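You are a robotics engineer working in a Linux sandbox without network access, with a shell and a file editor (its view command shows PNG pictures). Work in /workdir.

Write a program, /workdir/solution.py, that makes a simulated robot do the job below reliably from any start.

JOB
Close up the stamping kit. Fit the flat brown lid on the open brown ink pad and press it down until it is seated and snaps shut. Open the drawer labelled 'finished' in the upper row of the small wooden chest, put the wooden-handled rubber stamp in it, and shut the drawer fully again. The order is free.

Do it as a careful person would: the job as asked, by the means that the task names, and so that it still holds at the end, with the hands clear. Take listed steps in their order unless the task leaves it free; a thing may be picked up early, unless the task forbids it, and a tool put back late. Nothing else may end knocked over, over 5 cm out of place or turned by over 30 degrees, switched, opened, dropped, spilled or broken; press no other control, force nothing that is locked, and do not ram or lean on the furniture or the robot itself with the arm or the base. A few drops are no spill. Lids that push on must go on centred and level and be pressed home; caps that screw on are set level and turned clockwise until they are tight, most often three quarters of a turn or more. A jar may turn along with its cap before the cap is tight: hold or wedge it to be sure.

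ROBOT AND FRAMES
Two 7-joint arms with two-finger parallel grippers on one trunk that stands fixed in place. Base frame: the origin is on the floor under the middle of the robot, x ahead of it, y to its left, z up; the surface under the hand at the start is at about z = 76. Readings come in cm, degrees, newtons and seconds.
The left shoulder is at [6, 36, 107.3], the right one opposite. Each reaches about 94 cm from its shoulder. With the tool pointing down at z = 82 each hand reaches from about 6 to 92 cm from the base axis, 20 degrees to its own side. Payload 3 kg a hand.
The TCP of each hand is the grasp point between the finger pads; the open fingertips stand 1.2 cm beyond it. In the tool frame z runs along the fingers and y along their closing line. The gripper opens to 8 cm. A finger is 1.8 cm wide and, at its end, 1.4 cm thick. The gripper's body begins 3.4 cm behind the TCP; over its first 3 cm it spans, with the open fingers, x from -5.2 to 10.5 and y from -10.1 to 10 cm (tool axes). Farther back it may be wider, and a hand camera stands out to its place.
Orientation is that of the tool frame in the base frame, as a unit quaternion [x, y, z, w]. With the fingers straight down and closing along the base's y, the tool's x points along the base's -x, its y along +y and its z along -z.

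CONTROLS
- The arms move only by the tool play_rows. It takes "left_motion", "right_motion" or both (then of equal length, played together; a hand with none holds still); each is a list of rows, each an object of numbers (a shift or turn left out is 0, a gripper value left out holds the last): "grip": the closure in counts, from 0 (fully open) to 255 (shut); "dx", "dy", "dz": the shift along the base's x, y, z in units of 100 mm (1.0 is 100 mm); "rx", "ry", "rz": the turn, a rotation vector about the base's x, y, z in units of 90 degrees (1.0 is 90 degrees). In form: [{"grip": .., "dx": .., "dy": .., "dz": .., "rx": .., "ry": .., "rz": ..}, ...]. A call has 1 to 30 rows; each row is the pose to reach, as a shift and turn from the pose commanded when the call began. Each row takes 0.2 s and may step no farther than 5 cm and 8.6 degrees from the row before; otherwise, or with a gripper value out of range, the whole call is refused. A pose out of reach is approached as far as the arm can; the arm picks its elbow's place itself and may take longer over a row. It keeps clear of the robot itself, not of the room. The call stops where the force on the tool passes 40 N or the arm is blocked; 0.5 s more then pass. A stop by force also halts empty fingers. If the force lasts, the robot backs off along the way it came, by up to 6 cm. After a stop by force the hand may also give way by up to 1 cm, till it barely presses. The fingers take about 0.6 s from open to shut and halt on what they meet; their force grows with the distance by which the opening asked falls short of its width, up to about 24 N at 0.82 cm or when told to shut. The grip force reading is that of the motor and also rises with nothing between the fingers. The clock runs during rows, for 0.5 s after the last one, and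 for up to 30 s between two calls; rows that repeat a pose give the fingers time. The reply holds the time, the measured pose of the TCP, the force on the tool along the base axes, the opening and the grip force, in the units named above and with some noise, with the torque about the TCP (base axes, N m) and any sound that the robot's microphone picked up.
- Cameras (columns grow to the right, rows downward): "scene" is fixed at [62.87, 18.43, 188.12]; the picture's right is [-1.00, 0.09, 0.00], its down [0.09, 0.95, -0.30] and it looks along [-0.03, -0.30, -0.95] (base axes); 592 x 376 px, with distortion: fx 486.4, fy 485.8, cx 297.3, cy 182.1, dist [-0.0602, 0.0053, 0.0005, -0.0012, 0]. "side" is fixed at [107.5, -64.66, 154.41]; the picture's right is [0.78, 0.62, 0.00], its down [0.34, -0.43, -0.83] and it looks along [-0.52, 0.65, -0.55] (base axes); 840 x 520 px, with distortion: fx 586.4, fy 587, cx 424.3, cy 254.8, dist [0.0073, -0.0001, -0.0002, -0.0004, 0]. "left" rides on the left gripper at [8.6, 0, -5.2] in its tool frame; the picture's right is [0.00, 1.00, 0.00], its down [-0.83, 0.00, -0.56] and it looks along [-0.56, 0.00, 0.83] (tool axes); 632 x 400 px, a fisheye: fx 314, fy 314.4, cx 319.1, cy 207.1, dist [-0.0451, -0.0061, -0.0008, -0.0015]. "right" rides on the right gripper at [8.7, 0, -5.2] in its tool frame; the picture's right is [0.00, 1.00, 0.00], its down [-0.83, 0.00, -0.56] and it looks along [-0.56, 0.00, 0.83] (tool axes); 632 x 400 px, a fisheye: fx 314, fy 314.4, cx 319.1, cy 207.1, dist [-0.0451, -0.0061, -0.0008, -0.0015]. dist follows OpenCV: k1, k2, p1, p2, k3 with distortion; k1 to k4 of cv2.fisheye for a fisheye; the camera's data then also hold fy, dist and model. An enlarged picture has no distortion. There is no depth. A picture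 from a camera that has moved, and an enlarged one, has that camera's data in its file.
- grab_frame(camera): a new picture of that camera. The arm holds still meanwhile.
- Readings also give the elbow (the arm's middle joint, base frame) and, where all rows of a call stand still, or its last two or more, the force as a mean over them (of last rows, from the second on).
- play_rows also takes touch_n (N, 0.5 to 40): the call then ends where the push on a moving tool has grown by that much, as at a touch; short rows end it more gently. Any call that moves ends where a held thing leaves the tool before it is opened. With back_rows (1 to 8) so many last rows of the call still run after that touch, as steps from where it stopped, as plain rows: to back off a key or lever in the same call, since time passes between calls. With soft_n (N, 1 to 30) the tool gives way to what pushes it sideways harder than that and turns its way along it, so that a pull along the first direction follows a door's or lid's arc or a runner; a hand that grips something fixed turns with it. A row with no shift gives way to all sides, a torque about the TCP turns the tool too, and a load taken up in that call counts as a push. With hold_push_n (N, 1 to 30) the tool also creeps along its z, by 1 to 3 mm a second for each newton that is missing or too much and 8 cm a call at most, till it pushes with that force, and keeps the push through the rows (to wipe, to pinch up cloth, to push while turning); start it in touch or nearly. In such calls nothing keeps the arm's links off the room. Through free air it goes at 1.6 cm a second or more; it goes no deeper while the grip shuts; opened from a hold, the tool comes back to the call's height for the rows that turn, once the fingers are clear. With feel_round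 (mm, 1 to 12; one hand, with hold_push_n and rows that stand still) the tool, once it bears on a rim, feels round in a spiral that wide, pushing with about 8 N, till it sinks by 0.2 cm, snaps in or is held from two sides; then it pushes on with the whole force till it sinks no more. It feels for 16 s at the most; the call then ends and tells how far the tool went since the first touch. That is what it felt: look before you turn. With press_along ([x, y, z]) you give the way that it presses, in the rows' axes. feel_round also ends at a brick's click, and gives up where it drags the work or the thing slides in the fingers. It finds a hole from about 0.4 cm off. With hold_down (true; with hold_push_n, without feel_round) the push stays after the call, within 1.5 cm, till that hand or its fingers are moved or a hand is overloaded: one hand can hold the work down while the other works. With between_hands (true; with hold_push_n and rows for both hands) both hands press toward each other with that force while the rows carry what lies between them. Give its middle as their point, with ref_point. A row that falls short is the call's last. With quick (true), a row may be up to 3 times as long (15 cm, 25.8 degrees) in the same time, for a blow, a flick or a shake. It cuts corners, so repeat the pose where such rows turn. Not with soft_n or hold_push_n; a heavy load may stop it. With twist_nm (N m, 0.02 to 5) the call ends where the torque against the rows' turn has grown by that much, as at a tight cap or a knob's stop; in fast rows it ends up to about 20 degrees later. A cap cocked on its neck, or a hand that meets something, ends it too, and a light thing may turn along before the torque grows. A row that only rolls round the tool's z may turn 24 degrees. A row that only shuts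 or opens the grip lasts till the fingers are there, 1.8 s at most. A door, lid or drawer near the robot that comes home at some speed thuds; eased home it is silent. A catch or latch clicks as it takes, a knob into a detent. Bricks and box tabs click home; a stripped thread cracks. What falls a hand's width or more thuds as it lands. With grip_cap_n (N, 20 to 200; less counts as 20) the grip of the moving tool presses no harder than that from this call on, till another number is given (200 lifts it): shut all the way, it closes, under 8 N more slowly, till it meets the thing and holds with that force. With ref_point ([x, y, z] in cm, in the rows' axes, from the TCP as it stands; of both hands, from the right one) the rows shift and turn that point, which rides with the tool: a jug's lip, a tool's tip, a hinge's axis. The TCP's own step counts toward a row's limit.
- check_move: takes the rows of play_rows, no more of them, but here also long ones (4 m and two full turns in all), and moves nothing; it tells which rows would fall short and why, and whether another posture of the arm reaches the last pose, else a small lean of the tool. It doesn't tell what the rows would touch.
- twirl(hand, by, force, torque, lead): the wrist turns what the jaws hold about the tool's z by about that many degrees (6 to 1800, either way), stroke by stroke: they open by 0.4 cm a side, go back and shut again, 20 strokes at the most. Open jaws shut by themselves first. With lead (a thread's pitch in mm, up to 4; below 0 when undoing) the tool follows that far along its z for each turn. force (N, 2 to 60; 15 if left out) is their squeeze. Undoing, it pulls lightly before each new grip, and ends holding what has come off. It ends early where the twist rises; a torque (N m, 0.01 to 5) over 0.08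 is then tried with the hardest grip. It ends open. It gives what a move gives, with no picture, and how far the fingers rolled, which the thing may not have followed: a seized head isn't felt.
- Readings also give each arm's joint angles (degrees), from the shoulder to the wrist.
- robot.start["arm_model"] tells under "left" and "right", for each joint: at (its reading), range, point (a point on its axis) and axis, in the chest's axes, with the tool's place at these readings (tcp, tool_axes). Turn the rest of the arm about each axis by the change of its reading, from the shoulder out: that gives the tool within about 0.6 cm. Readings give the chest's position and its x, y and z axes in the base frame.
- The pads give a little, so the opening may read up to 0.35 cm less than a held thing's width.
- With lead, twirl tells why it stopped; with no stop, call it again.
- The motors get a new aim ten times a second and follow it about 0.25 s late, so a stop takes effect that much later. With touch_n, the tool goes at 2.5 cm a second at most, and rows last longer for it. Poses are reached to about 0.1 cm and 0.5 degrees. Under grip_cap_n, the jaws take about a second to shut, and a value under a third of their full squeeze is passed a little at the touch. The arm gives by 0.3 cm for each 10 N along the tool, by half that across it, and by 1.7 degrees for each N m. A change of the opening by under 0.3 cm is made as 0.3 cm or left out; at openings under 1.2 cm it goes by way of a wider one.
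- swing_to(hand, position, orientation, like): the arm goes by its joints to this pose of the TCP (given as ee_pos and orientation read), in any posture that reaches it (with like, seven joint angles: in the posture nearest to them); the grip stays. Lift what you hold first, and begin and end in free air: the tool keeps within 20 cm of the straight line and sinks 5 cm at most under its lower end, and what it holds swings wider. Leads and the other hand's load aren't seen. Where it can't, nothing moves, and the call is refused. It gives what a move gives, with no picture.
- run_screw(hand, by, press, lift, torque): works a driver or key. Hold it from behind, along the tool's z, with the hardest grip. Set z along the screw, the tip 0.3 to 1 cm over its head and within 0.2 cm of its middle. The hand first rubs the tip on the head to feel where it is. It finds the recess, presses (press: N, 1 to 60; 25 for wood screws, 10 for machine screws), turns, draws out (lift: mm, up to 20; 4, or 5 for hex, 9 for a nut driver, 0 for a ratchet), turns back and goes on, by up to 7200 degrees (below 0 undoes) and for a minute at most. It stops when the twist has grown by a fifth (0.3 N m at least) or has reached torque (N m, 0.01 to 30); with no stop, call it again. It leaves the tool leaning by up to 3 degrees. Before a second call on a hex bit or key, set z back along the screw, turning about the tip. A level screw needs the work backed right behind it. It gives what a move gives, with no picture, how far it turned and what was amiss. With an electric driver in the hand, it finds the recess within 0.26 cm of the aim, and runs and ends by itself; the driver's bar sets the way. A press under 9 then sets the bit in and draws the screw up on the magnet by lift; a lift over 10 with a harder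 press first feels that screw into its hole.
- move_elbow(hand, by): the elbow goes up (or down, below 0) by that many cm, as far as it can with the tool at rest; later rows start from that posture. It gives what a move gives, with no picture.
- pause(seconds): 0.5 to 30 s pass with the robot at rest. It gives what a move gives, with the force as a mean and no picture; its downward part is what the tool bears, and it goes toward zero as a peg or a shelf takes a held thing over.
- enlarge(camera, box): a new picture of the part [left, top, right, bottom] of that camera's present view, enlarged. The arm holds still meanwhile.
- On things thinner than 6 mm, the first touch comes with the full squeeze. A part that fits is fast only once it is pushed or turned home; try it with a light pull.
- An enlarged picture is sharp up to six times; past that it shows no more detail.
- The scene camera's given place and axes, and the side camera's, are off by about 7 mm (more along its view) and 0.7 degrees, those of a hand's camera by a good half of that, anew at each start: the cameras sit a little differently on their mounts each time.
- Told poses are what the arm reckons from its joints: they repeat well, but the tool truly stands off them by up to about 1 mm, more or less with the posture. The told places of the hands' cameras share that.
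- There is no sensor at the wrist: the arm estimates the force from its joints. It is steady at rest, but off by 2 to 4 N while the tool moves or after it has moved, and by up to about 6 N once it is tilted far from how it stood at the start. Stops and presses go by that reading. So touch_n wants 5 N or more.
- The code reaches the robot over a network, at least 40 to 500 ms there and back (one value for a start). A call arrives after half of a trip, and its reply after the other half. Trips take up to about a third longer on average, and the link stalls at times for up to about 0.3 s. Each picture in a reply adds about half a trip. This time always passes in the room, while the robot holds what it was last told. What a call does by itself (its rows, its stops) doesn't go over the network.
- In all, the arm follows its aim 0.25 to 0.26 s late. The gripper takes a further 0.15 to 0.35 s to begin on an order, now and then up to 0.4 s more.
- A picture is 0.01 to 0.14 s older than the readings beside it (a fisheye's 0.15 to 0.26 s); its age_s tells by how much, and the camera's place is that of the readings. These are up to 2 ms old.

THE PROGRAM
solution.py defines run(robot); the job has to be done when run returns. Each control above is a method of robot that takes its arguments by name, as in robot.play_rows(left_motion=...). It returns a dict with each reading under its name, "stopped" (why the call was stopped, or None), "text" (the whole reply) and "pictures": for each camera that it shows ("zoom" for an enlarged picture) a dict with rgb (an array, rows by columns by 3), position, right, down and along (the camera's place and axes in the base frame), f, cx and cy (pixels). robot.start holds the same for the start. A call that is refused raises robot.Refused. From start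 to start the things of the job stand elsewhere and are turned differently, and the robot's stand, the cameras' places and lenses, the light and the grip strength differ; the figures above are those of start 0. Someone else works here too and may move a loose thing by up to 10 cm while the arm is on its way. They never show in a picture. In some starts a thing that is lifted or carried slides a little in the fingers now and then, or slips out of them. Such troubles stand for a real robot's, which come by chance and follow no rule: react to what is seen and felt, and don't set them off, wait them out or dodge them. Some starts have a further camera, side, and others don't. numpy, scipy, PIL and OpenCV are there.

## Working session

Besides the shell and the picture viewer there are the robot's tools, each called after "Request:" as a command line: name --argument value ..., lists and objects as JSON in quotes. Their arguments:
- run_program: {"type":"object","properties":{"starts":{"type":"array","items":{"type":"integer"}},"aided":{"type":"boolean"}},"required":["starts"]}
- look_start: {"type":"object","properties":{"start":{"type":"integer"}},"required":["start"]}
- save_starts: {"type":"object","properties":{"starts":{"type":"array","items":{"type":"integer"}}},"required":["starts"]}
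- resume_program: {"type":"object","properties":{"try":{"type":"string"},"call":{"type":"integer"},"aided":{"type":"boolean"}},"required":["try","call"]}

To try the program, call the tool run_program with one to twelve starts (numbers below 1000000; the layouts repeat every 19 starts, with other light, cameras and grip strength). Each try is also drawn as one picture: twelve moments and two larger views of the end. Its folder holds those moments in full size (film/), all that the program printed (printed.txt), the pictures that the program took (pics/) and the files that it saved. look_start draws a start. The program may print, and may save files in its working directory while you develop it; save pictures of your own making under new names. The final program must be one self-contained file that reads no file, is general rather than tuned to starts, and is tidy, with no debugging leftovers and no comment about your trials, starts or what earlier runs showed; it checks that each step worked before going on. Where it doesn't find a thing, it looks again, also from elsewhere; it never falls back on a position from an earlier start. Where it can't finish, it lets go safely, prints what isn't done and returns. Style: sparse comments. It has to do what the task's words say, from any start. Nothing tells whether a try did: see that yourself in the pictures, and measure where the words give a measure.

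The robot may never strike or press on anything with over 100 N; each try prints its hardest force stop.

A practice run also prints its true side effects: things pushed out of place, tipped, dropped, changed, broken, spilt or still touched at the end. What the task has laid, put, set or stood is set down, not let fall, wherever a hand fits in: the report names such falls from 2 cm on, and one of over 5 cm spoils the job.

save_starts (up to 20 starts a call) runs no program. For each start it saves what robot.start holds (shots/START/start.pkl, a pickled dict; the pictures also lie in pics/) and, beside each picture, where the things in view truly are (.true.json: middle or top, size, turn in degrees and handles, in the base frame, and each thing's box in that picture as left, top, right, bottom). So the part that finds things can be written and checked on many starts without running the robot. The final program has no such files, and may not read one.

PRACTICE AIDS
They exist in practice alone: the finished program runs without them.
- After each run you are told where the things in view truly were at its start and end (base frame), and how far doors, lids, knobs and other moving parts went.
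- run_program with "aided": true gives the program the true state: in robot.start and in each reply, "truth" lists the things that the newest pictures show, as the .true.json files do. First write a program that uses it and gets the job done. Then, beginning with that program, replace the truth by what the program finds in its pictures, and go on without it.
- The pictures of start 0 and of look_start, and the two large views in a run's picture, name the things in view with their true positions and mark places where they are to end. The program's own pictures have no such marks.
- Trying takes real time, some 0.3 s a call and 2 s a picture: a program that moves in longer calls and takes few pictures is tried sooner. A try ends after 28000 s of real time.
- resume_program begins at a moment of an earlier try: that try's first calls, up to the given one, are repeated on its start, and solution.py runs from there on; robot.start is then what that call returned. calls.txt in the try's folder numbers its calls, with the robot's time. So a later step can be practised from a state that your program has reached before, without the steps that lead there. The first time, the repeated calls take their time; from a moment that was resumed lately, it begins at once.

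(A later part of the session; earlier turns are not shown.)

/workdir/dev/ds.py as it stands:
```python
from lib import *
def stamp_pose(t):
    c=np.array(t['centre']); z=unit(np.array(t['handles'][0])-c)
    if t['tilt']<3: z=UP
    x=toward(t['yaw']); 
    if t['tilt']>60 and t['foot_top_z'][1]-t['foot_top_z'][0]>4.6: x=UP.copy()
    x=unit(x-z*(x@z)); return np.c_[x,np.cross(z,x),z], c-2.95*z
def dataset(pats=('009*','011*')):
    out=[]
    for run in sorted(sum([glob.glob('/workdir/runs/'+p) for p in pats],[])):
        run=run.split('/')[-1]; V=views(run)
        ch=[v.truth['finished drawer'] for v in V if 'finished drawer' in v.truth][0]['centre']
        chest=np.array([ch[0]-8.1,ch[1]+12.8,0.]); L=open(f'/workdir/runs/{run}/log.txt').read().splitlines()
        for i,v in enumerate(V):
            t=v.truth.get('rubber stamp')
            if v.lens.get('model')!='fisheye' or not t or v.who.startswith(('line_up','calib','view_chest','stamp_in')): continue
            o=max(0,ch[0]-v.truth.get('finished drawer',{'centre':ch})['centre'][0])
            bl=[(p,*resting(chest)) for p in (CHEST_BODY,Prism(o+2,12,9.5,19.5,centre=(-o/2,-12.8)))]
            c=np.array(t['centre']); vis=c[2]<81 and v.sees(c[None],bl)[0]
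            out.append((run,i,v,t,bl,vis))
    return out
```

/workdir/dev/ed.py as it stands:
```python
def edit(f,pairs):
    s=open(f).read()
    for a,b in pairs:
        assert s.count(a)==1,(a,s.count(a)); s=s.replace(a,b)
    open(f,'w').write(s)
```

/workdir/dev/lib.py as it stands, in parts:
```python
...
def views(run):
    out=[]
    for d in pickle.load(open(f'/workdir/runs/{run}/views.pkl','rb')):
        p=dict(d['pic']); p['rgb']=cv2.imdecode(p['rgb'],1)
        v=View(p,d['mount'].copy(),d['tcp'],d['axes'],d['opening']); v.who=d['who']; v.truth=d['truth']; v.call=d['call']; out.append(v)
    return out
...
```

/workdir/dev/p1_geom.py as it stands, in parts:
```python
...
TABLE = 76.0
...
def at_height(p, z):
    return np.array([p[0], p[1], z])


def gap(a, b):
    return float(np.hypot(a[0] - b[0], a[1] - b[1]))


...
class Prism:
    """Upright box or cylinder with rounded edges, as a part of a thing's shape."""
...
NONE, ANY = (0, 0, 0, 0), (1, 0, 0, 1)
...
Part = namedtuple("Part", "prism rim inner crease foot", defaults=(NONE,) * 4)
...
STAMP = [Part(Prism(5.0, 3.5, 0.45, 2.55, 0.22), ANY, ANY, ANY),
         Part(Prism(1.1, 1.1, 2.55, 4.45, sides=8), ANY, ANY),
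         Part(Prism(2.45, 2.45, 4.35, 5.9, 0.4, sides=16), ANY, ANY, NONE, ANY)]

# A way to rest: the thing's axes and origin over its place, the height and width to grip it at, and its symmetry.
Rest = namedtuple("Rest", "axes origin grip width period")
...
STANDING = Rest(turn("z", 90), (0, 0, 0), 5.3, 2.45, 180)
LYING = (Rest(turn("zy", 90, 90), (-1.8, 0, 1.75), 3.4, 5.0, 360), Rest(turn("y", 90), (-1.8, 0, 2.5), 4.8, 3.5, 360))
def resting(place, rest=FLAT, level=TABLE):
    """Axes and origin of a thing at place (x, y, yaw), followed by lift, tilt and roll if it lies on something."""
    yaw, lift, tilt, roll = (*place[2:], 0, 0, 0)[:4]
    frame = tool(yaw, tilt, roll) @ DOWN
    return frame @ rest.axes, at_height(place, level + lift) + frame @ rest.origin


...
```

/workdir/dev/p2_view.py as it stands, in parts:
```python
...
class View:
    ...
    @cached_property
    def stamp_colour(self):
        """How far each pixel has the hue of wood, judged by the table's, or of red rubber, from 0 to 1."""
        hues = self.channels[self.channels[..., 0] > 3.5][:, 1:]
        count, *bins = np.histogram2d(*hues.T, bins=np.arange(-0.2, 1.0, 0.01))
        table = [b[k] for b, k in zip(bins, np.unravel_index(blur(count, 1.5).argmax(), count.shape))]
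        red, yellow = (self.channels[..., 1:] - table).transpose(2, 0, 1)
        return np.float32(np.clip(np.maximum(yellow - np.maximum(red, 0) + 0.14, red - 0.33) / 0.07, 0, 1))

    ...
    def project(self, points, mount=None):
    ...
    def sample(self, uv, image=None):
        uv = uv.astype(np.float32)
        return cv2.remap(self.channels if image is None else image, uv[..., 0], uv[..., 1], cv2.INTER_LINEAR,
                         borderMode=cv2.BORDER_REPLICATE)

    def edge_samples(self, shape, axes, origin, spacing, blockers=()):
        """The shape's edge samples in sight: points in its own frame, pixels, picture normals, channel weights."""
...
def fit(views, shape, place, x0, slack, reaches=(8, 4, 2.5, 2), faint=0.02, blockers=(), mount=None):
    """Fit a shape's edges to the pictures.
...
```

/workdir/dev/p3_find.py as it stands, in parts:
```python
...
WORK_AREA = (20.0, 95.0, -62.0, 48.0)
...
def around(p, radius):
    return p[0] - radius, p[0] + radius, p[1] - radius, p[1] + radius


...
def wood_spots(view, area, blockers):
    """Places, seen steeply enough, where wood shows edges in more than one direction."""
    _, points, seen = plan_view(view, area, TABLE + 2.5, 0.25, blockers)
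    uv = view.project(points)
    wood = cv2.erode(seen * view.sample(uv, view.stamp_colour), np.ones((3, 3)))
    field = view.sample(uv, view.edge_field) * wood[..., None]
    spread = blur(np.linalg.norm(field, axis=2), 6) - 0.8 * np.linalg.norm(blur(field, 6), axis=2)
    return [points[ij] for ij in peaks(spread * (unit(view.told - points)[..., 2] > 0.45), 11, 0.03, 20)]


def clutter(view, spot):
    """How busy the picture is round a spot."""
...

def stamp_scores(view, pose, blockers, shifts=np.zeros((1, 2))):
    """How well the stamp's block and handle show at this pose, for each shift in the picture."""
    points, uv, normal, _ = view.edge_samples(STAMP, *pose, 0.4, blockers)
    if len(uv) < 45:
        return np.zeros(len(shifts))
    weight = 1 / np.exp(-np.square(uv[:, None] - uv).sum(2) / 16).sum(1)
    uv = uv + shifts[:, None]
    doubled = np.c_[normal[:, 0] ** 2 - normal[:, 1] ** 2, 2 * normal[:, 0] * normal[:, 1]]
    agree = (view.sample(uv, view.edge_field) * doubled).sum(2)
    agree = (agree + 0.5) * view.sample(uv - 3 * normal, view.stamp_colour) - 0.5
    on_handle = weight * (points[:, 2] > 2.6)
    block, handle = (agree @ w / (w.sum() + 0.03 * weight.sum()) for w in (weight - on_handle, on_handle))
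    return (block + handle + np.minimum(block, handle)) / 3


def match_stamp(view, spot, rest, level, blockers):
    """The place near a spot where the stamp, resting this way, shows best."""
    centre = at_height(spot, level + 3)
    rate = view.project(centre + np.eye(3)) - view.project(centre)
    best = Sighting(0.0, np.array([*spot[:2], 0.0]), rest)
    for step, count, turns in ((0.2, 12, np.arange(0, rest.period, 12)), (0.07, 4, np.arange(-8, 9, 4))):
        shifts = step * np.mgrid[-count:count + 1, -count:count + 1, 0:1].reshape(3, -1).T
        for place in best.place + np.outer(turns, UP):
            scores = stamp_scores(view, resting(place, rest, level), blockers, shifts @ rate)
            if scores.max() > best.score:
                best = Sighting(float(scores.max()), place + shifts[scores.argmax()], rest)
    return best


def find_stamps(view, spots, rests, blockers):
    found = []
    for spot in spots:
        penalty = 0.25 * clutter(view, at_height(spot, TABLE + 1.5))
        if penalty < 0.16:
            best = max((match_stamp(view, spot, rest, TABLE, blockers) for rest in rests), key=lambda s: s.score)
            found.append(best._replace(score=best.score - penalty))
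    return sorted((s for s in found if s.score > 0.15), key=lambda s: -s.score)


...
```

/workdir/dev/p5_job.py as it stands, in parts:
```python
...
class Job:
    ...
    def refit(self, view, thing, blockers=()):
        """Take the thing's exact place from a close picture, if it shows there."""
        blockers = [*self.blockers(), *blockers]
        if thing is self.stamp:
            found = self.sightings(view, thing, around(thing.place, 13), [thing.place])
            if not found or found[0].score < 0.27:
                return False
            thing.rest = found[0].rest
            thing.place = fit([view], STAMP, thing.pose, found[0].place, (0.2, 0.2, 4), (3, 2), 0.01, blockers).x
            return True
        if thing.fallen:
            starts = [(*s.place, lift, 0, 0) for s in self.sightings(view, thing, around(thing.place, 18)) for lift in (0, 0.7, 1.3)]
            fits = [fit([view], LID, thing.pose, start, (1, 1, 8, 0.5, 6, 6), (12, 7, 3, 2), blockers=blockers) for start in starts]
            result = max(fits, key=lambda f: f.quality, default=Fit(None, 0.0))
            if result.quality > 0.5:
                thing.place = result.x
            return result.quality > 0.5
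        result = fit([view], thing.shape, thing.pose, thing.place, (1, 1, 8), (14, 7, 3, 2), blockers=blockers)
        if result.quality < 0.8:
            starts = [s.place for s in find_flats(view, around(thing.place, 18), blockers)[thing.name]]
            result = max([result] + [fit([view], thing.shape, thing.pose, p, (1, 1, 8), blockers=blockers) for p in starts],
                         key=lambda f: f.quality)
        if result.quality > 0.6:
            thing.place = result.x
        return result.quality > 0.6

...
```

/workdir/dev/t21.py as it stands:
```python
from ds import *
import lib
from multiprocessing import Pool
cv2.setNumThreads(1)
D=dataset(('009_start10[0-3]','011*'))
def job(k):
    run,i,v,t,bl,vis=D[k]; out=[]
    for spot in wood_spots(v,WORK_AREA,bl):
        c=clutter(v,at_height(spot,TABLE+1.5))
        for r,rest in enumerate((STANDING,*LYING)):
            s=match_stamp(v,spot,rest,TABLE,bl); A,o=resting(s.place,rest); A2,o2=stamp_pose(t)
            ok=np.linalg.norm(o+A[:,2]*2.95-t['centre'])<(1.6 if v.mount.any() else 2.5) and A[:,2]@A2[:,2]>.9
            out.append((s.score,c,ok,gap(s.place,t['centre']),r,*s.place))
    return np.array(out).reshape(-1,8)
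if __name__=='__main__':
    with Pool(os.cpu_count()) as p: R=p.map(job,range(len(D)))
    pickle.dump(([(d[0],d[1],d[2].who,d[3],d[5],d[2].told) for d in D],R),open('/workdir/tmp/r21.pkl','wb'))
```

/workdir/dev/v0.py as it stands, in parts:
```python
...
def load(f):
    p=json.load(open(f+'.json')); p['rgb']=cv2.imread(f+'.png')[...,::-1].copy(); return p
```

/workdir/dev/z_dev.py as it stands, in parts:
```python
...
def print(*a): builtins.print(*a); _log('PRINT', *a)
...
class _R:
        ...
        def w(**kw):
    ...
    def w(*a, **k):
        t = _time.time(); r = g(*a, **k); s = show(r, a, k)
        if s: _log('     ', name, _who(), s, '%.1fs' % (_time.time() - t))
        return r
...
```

View /workdir/tmp/a.png

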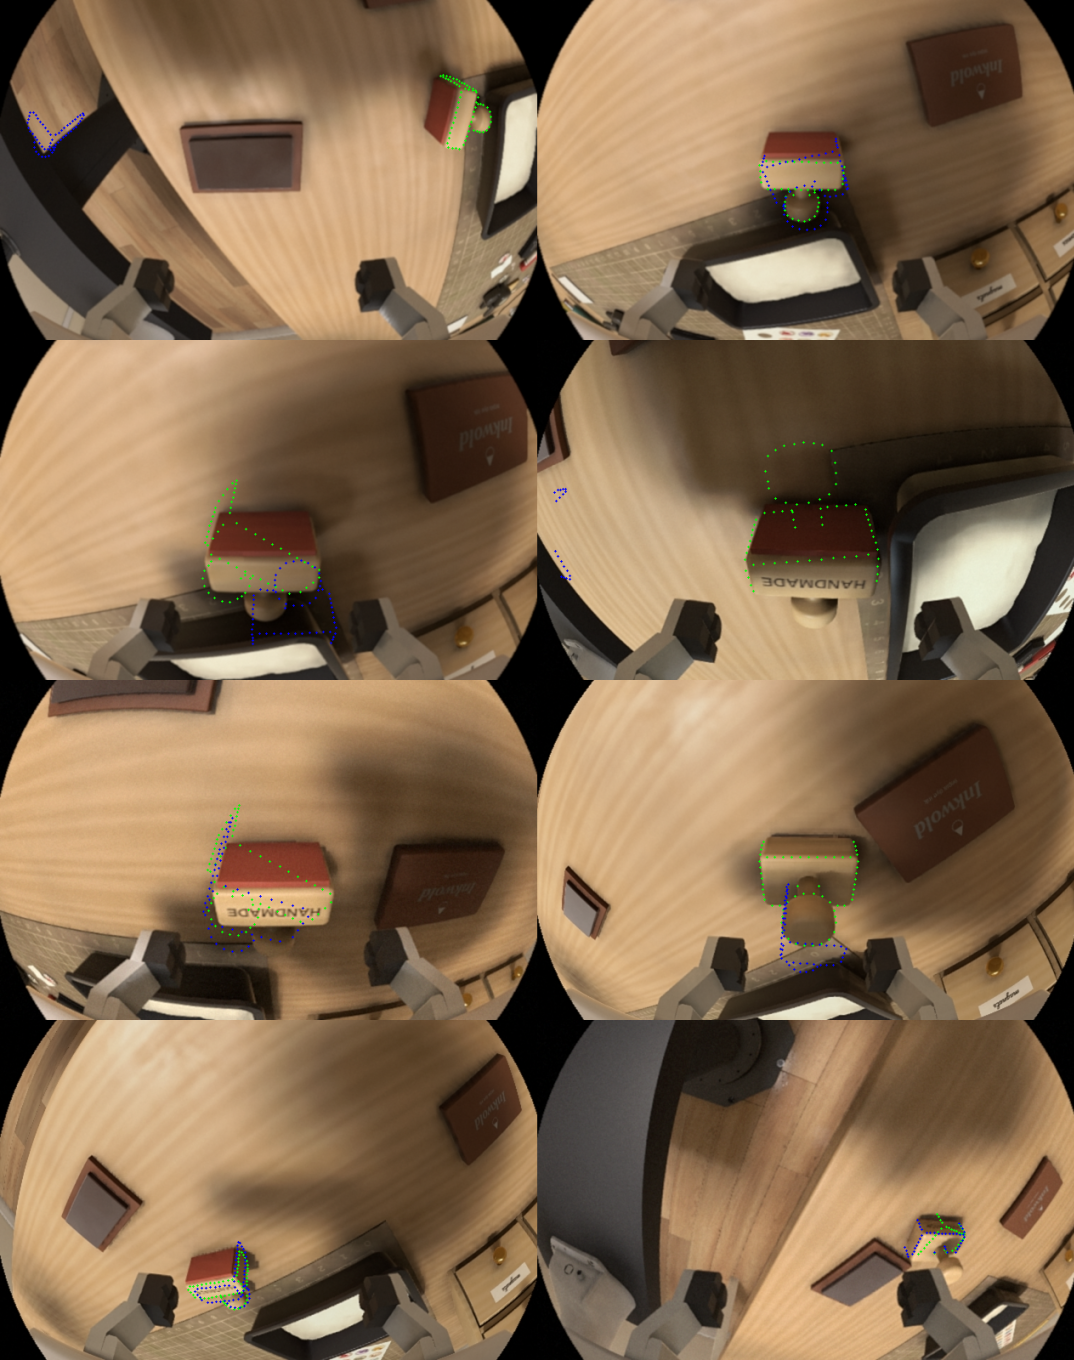

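```bash
cd /workdir/dev; python3 - <<'E'
from ed import edit
edit('p1_geom.py',[('''ANY, ANY, NONE, ANY)]
''','''ANY, ANY, NONE, ANY)]
RUBBER = [Part(Prism(4.7, 3.2, 0, 0.45), ANY, ANY, NONE, ANY)]
''')])
edit('p2_view.py',[('''    def stamp_colour(self):
        """How far each pixel has the hue of wood, judged by the table's, or of red rubber, from 0 to 1."""''','''    def stamp_colours(self):
        """How far each pixel has the hue of wood, judged by the table's, and of red rubber, each from 0 to 1."""'''),
("np.clip(np.maximum(yellow - np.maximum(red, 0) + 0.14, red - 0.33) / 0.07, 0, 1)","np.clip(np.dstack([yellow - np.maximum(red, 0) + 0.14, red - 0.3]) / 0.07, 0, 1)")])
edit('p3_find.py',[
("view.sample(uv, view.stamp_colour), np","view.sample(uv, view.stamp_colours).max(2), np"),
("> 0.45), 11, 0.03, 20)]","> 0.45), 21, 0.03, 12)]"),
('''def stamp_scores(view, pose, blockers, shifts=np.zeros((1, 2))):
    """How well the stamp's block and handle show at this pose, for each shift in the picture."""
    points, uv, normal, _ = view.edge_samples(STAMP, *pose, 0.4, blockers)
''','''def stamp_shape(rest):
    return STAMP if rest is STANDING else STAMP + RUBBER


def stamp_scores(view, place, rest, level, blockers, shifts=((0, 0),)):
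    """How well the stamp's block, and its handle and rubber, show at this place, for each shift in the picture."""
    points, uv, normal, _ = view.edge_samples(stamp_shape(rest), *resting(place, rest, level), 0.4, blockers)
'''),
("    uv = uv + shifts[:, None]\n","    uv = uv + np.array(shifts)[:, None]\n"),
('''    agree = (agree + 0.5) * view.sample(uv - 3 * normal, view.stamp_colour) - 0.5
    on_handle = weight * (points[:, 2] > 2.6)
    block, handle = (agree @ w / (w.sum() + 0.03 * weight.sum()) for w in (weight - on_handle, on_handle))
    return (block + handle + np.minimum(block, handle)) / 3
''','''    wood, red = view.sample(uv - 3 * normal, view.stamp_colours).transpose(2, 0, 1)
    agree = (agree + 0.5) * np.where(points[:, 2] < 0.2, red, np.maximum(wood, red)) - 0.5
    on_block = weight * (np.abs(points[:, 2] - 1.4) < 1.2)
    block, others = (agree @ w / (w.sum() + 0.03 * weight.sum()) for w in (on_block, weight - on_block))
    return (block + others + np.minimum(block, others)) / 3
'''),
("((0.2, 12, np.arange(0, rest.period, 12)), (0.07, 4, np.arange(-8, 9, 4)))","((0.25, 16, np.arange(0, rest.period, 12)), (0.08, 6, np.arange(-8, 9, 4)))"),
("stamp_scores(view, resting(place, rest, level), blockers, shifts @ rate)","stamp_scores(view, place, rest, level, blockers, shifts @ rate)"),
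])
edit('p5_job.py',[("fit([view], STAMP, thing.pose","fit([view], stamp_shape(thing.rest), thing.pose")])
edit('t21.py',[("'009_start10[0-3]','011*'","'009_start10[0-1]','011*'")])
E
python3 t25.py | cut -c1-90;  time python3 t21.py; python3 t22.py 0.25
```

```text
011_start1 22 0.61 [ 67.23  -3.83 336.  ] [67.14 -3.75 77.7 ] spots 11 [array([3.86, 1.25]
011_start1 23 0.66 [ 67.22  -3.84 336.  ] [67.14 -3.75 77.7 ] spots 9 [array([ 3.11, -0.25
011_start1 24 0.61 [ 67.23  -3.75 340.  ] [67.14 -3.75 77.7 ] spots 4 [array([3.11, 0.75])
011_start13 15 0.54 [ 63.15  -6.05 256.  ] [63.15 -5.88 77.95] spots 4 [array([ 0.85, -2.8
011_start5 15 0.49 [53.33 -0.98 -4.  ] [53.25 -1.15 77.7 ] spots 6 [array([ 0.75, -1.85]),
011_start9 14 0.74 [ 57.84   6.48 140.  ] [58.    6.4  75.95] spots 6 [array([ 3.  , -2.15
011_start9 24 0.6 [ 59.39 -11.72 340.  ] [ 59.3  -11.55  77.7 ] spots 10 [array([0.95, 2.5
011_start5 27 0.0 [44.4  0.9  0. ] [44.4   0.9  75.95] spots 12 [array([0.35, 2.6 ]), arra
0 true [0.36 0.44 0.49 0.59] false [0.28 0.36 0.39 0.58] lost 2 71
011_start1 18 pick<bring_n d13 0 true 0.32 wrong 0.18 far 0.18
011_start1 24 pick<_run d14 90 true 0.26 wrong 0.16 far 0.13
011_start13 15 pick<_run d14 91 true 0.30 wrong 0.19 far 0.12
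011_start15 14 overlook<sea d32 20 true 0.33 wrong 0.14 far 0.14
011_start5 13 inspect<pick d21 90 true -1.00 wrong 0.15 far 0.15
011_start5 29 overlook<sea d42 0 true 0.29 wrong 0.23 far 0.23
011_start9 29 inspect<pick d23 90 true -1.00 wrong 0.18 far 0.18
0.25 true [0.3  0.35 0.42 0.51] false [0.19 0.26 0.28 0.47] lost 2 71
0.5 true [0.21 0.28 0.35 0.44] false [0.11 0.17 0.2  0.36] lost 2 71
real	6m26.076s
user	12m18.203s
sys	0m2.745s
```

```bash
cd /workdir/dev; python3 - <<'E'
from ed import edit
edit('p3_find.py',[('''        penalty = 0.25 * clutter(view, at_height(spot, TABLE + 1.5))
        if penalty < 0.16:
            best = max((match_stamp(view, spot, rest, TABLE, blockers) for rest in rests), key=lambda s: s.score)
            found.append(best._replace(score=best.score - penalty))
''','''        best = max((match_stamp(view, spot, rest, TABLE, blockers) for rest in rests), key=lambda s: s.score)
        found.append(best._replace(score=best.score - 0.2 * clutter(view, at_height(best.place, TABLE + 1.5))))
''')])
E
cat > t26.py <<'E'
from ds import *
M,R=pickle.load(open('/workdir/tmp/r21.pkl','rb'))
print(sorted([(round(float((r[:,0]-.25*r[:,1])[r[:,3]>4].max(initial=0)),2),m[0],m[1],m[2][:9]) for m,r in zip(M,R)])[-4:])
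for run,i in (('011_start5',13),('011_start9',29)):
    v=views(run)[i]; t=v.truth['rubber stamp']; print(run,t['centre'],v.tcp,v.project(np.array(t['centre'])),[p[:2] for p in wood_spots(v,around(t['centre'],8),[])])
for run,i in (('011_start15',13),('011_start15',14),('009_start110',17),('009_start110',20),('011_start9',14),('011_start1',23),('011_start1',24),('011_start13',15)):
    v=views(run)[i]; t=v.truth['rubber stamp']; A,o=stamp_pose(t)
    s=find_stamps(v,[np.array(t['centre'])],(STANDING,*LYING),[])[0]; print(run,i,round(s.score,2),s.place,s.rest.width,'true handle',t['handles'][0],t['tilt'])
    res=[]
    for lift,a,b in [(0,0,0),(1.1,0,0),(.6,15,0),(.6,-15,0),(.6,0,15),(.6,0,-15)]:
        r=fit([v],stamp_shape(s.rest),lambda x,_:resting(x,s.rest),(*s.place,lift,a,b),(1,1,8,.5,8,8),(10,6,3,2),.01)
        A2,o2=resting(r.x,s.rest); res.append((round(float(stamp_scores(v,r.x,s.rest,TABLE,[])[0]),2),round(r.quality,2),r.x,o2+A2[:,2]*5.2))
    print('   flat %.2f'%stamp_scores(v,s.place,s.rest,TABLE,[])[0],*max(res,key=lambda r:r[0]))
for d in dataset(('008*','009*')):
    run,i,v,t,bl,vis=d
    if i<2:
        f=find_stamps(v,wood_spots(v,WORK_AREA,bl),(STANDING,),bl)
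        print(run[9:],i,int(vis),'%.2f/%.2f'%(max([s.score for s in f if gap(s.place,t['centre'])<2.5],default=0),max([s.score for s in f if gap(s.place,t['centre'])>=2.5],default=0)),end=' | ')
E
time python3 t26.py
```

```text
[(0.29, '009_start101', 39, 'overlook<'), (0.3, '009_start101', 25, 'overlook<'), (0.3, '009_start101', 46, 'overlook<'), (0.47, '011_start9', 33, 'overlook<')]
011_start5 [54.4, -1.2, 77.7] [51.47 -0.34 89.32] [305.42 204.84] [array([62.15, -3.45])]
011_start9 [60.4, -11.9, 77.7] [ 46.51 -10.73  87.35] [515.61 216.32] [array([ 68.4, -15.9])]
011_start15 13 0.36 [ 51.07 -12.03  76.  ] 2.45 true handle [50.8, -11.9, 81.8] 20
   flat 0.41 0.41 0.6 [ 51.03 -11.85  75.43   0.04   2.69  -0.33] [ 50.94 -12.08  81.23]
011_start15 14 0.35 [ 50.32 -11.88  80.  ] 2.45 true handle [50.8, -11.9, 81.8] 20
   flat 0.40 0.37 0.53 [ 50.29 -12.19  70.95   0.21  -3.17  -1.63] [ 50.24 -11.87  81.4 ]
009_start110 17 0.44 [49.41  3.19 36.  ] 5.0 true handle [52.3, 5.6, 78.3] 84
   flat 0.46 0.48 0.76 [49.87  3.4  38.29  0.05  8.04 -3.8 ] [52.25  5.43 78.25]
009_start110 20 0.47 [49.41  3.11 36.  ] 5.0 true handle [52.3, 5.6, 78.2] 84
   flat 0.49 0.49 0.81 [49.6   3.19 37.57 -0.11  4.07 -0.49] [52.18  5.19 77.87]
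011_start9 14 0.73 [ 57.84   6.48 140.  ] 2.45 true handle [58.0, 6.4, 81.2] 0
   flat 0.73 0.74 0.77 [ 57.89   6.42 139.44  -0.11   1.02  -0.05] [57.96  6.36 81.09]
011_start1 23 0.59 [ 67.2   -3.86 336.  ] 5.0 true handle [70.3, -5.1, 77.7] 90
   flat 0.64 0.8 0.8 [ 67.44  -3.88 337.11  -0.26   3.83  -0.09] [70.46 -5.16 77.71]
011_start1 24 0.61 [ 66.95  -3.7  336.  ] 5.0 true handle [70.3, -5.1, 77.7] 90
   flat 0.15 0.65 0.67 [ 67.63  -4.   337.17  -0.33  10.09  -1.78] [70.45 -5.13 77.98]
011_start13 15 0.38 [ 63.15  -6.15 256.  ] 5.0 true handle [62.4, -9.2, 77.8] 91
   flat 0.49 0.58 0.85 [ 63.27  -6.08 257.39  -0.06  -0.67   2.59] [62.44 -9.4  77.65]
10 0 1 0.47/0.18 | 10 1 1 0.48/0.26 | 11 0 1 0.56/0.20 | 11 1 1 0.42/0.27 | 12 0 1 0.52/0.19 | 12 1 1 0.40/0.23 | 13 0 1 0.53/0.21 | 13 1 1 0.39/0.22 | 14 0 1 0.53/0.19 | 14 1 1 0.41/0.23 | 15 0 1 0.62/0.19 | 15 1 1 0.44/0.29 | 16 0 1 0.52/0.20 | 16 1 1 0.32/0.19 | 17 0 1 0.50/0.00 | 17 1 1 0.42/0.24 | 18 0 1 0.53/0.16 | 18 1 1 0.39/0.21 | 8 0 1 0.46/0.20 | 8 1 1 0.44/0.30 | 9 0 1 0.49/0.19 | 9 1 1 0.36/0.25 | 100 0 1 0.64/0.19 | 100 1 1 0.38/0.27 | 101 0 1 0.64/0.19 | 101 1 1 0.37/0.16 | 102 0 1 0.56/0.33 | 102 1 1 0.43/0.26 | 103 0 1 0.51/0.18 | 103 1 1 0.43/0.22 | 104 0 1 0.49/0.21 | 104 1 1 0.34/0.25 | 105 0 1 0.45/0.17 | 105 1 1 0.47/0.24 | 106 0 1 0.54/0.22 | 106 1 1 0.41/0.28 | 107 0 1 0.57/0.19 | 107 1 1 0.39/0.27 | 108 0 1 0.56/0.25 | 108 1 1 0.41/0.27 | 109 0 1 0.56/0.24 | 109 1 1 0.34/0.23 | 110 0 1 0.51/0.24 | 110 1 1 0.44/0.26 | 13 0 1 0.50/0.16 | 13 1 1 0.40/0.18 | 
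real	1m20.027s
user	1m24.895s
sys	0m2.651s
```

```bash
cd /workdir; ls; ls dev; wc -l dev/p*.py; cat dev/build.sh
```

```text
dev
pics
runs
shots
solution.py
start0
summ.py
tmp
build.sh
ds.py
ed.py
kin.py
lib.py
mech_base.py
mont.py
old_p1.txt
old_p1b.txt
old_p2.txt
old_p2b.txt
old_p3.txt
old_p3b.txt
p1_geom.py
p2_view.py
p3_find.py
p4_arm.py
p5_job.py
summ.py
t1.py
t10.py
t11.py
t12.py
t13.py
t14.py
t15.py
t16.py
t17.py
t18.py
t19.py
t2.py
t20.py
t21.py
t22.py
t23.py
t24.py
t25.py
t26.py
t3.py
t4.py
t5.py
t6.py
t7.py
t8.py
t9.py
v0.py
x_exp.py
z_dev.py
  192 dev/p1_geom.py
  139 dev/p2_view.py
  179 dev/p3_find.py
   93 dev/p4_arm.py
  476 dev/p5_job.py
 1079 total
#!/bin/sh
cd /workdir/dev
if [ "$1" = final ]; then cat p[1-5]_*.py > ../solution.py
elif [ "$1" = exp ]; then (cat p[1-5]_*.py z_dev.py; echo "MODE='$2'; COUNT=$3"; cat x_exp.py) > ../solution.py
else cat p[1-5]_*.py z_dev.py > ../solution.py; fi
python3 -c "
import ast;ast.parse(open('/workdir/solution.py').read())" && wc -l ../solution.py
```

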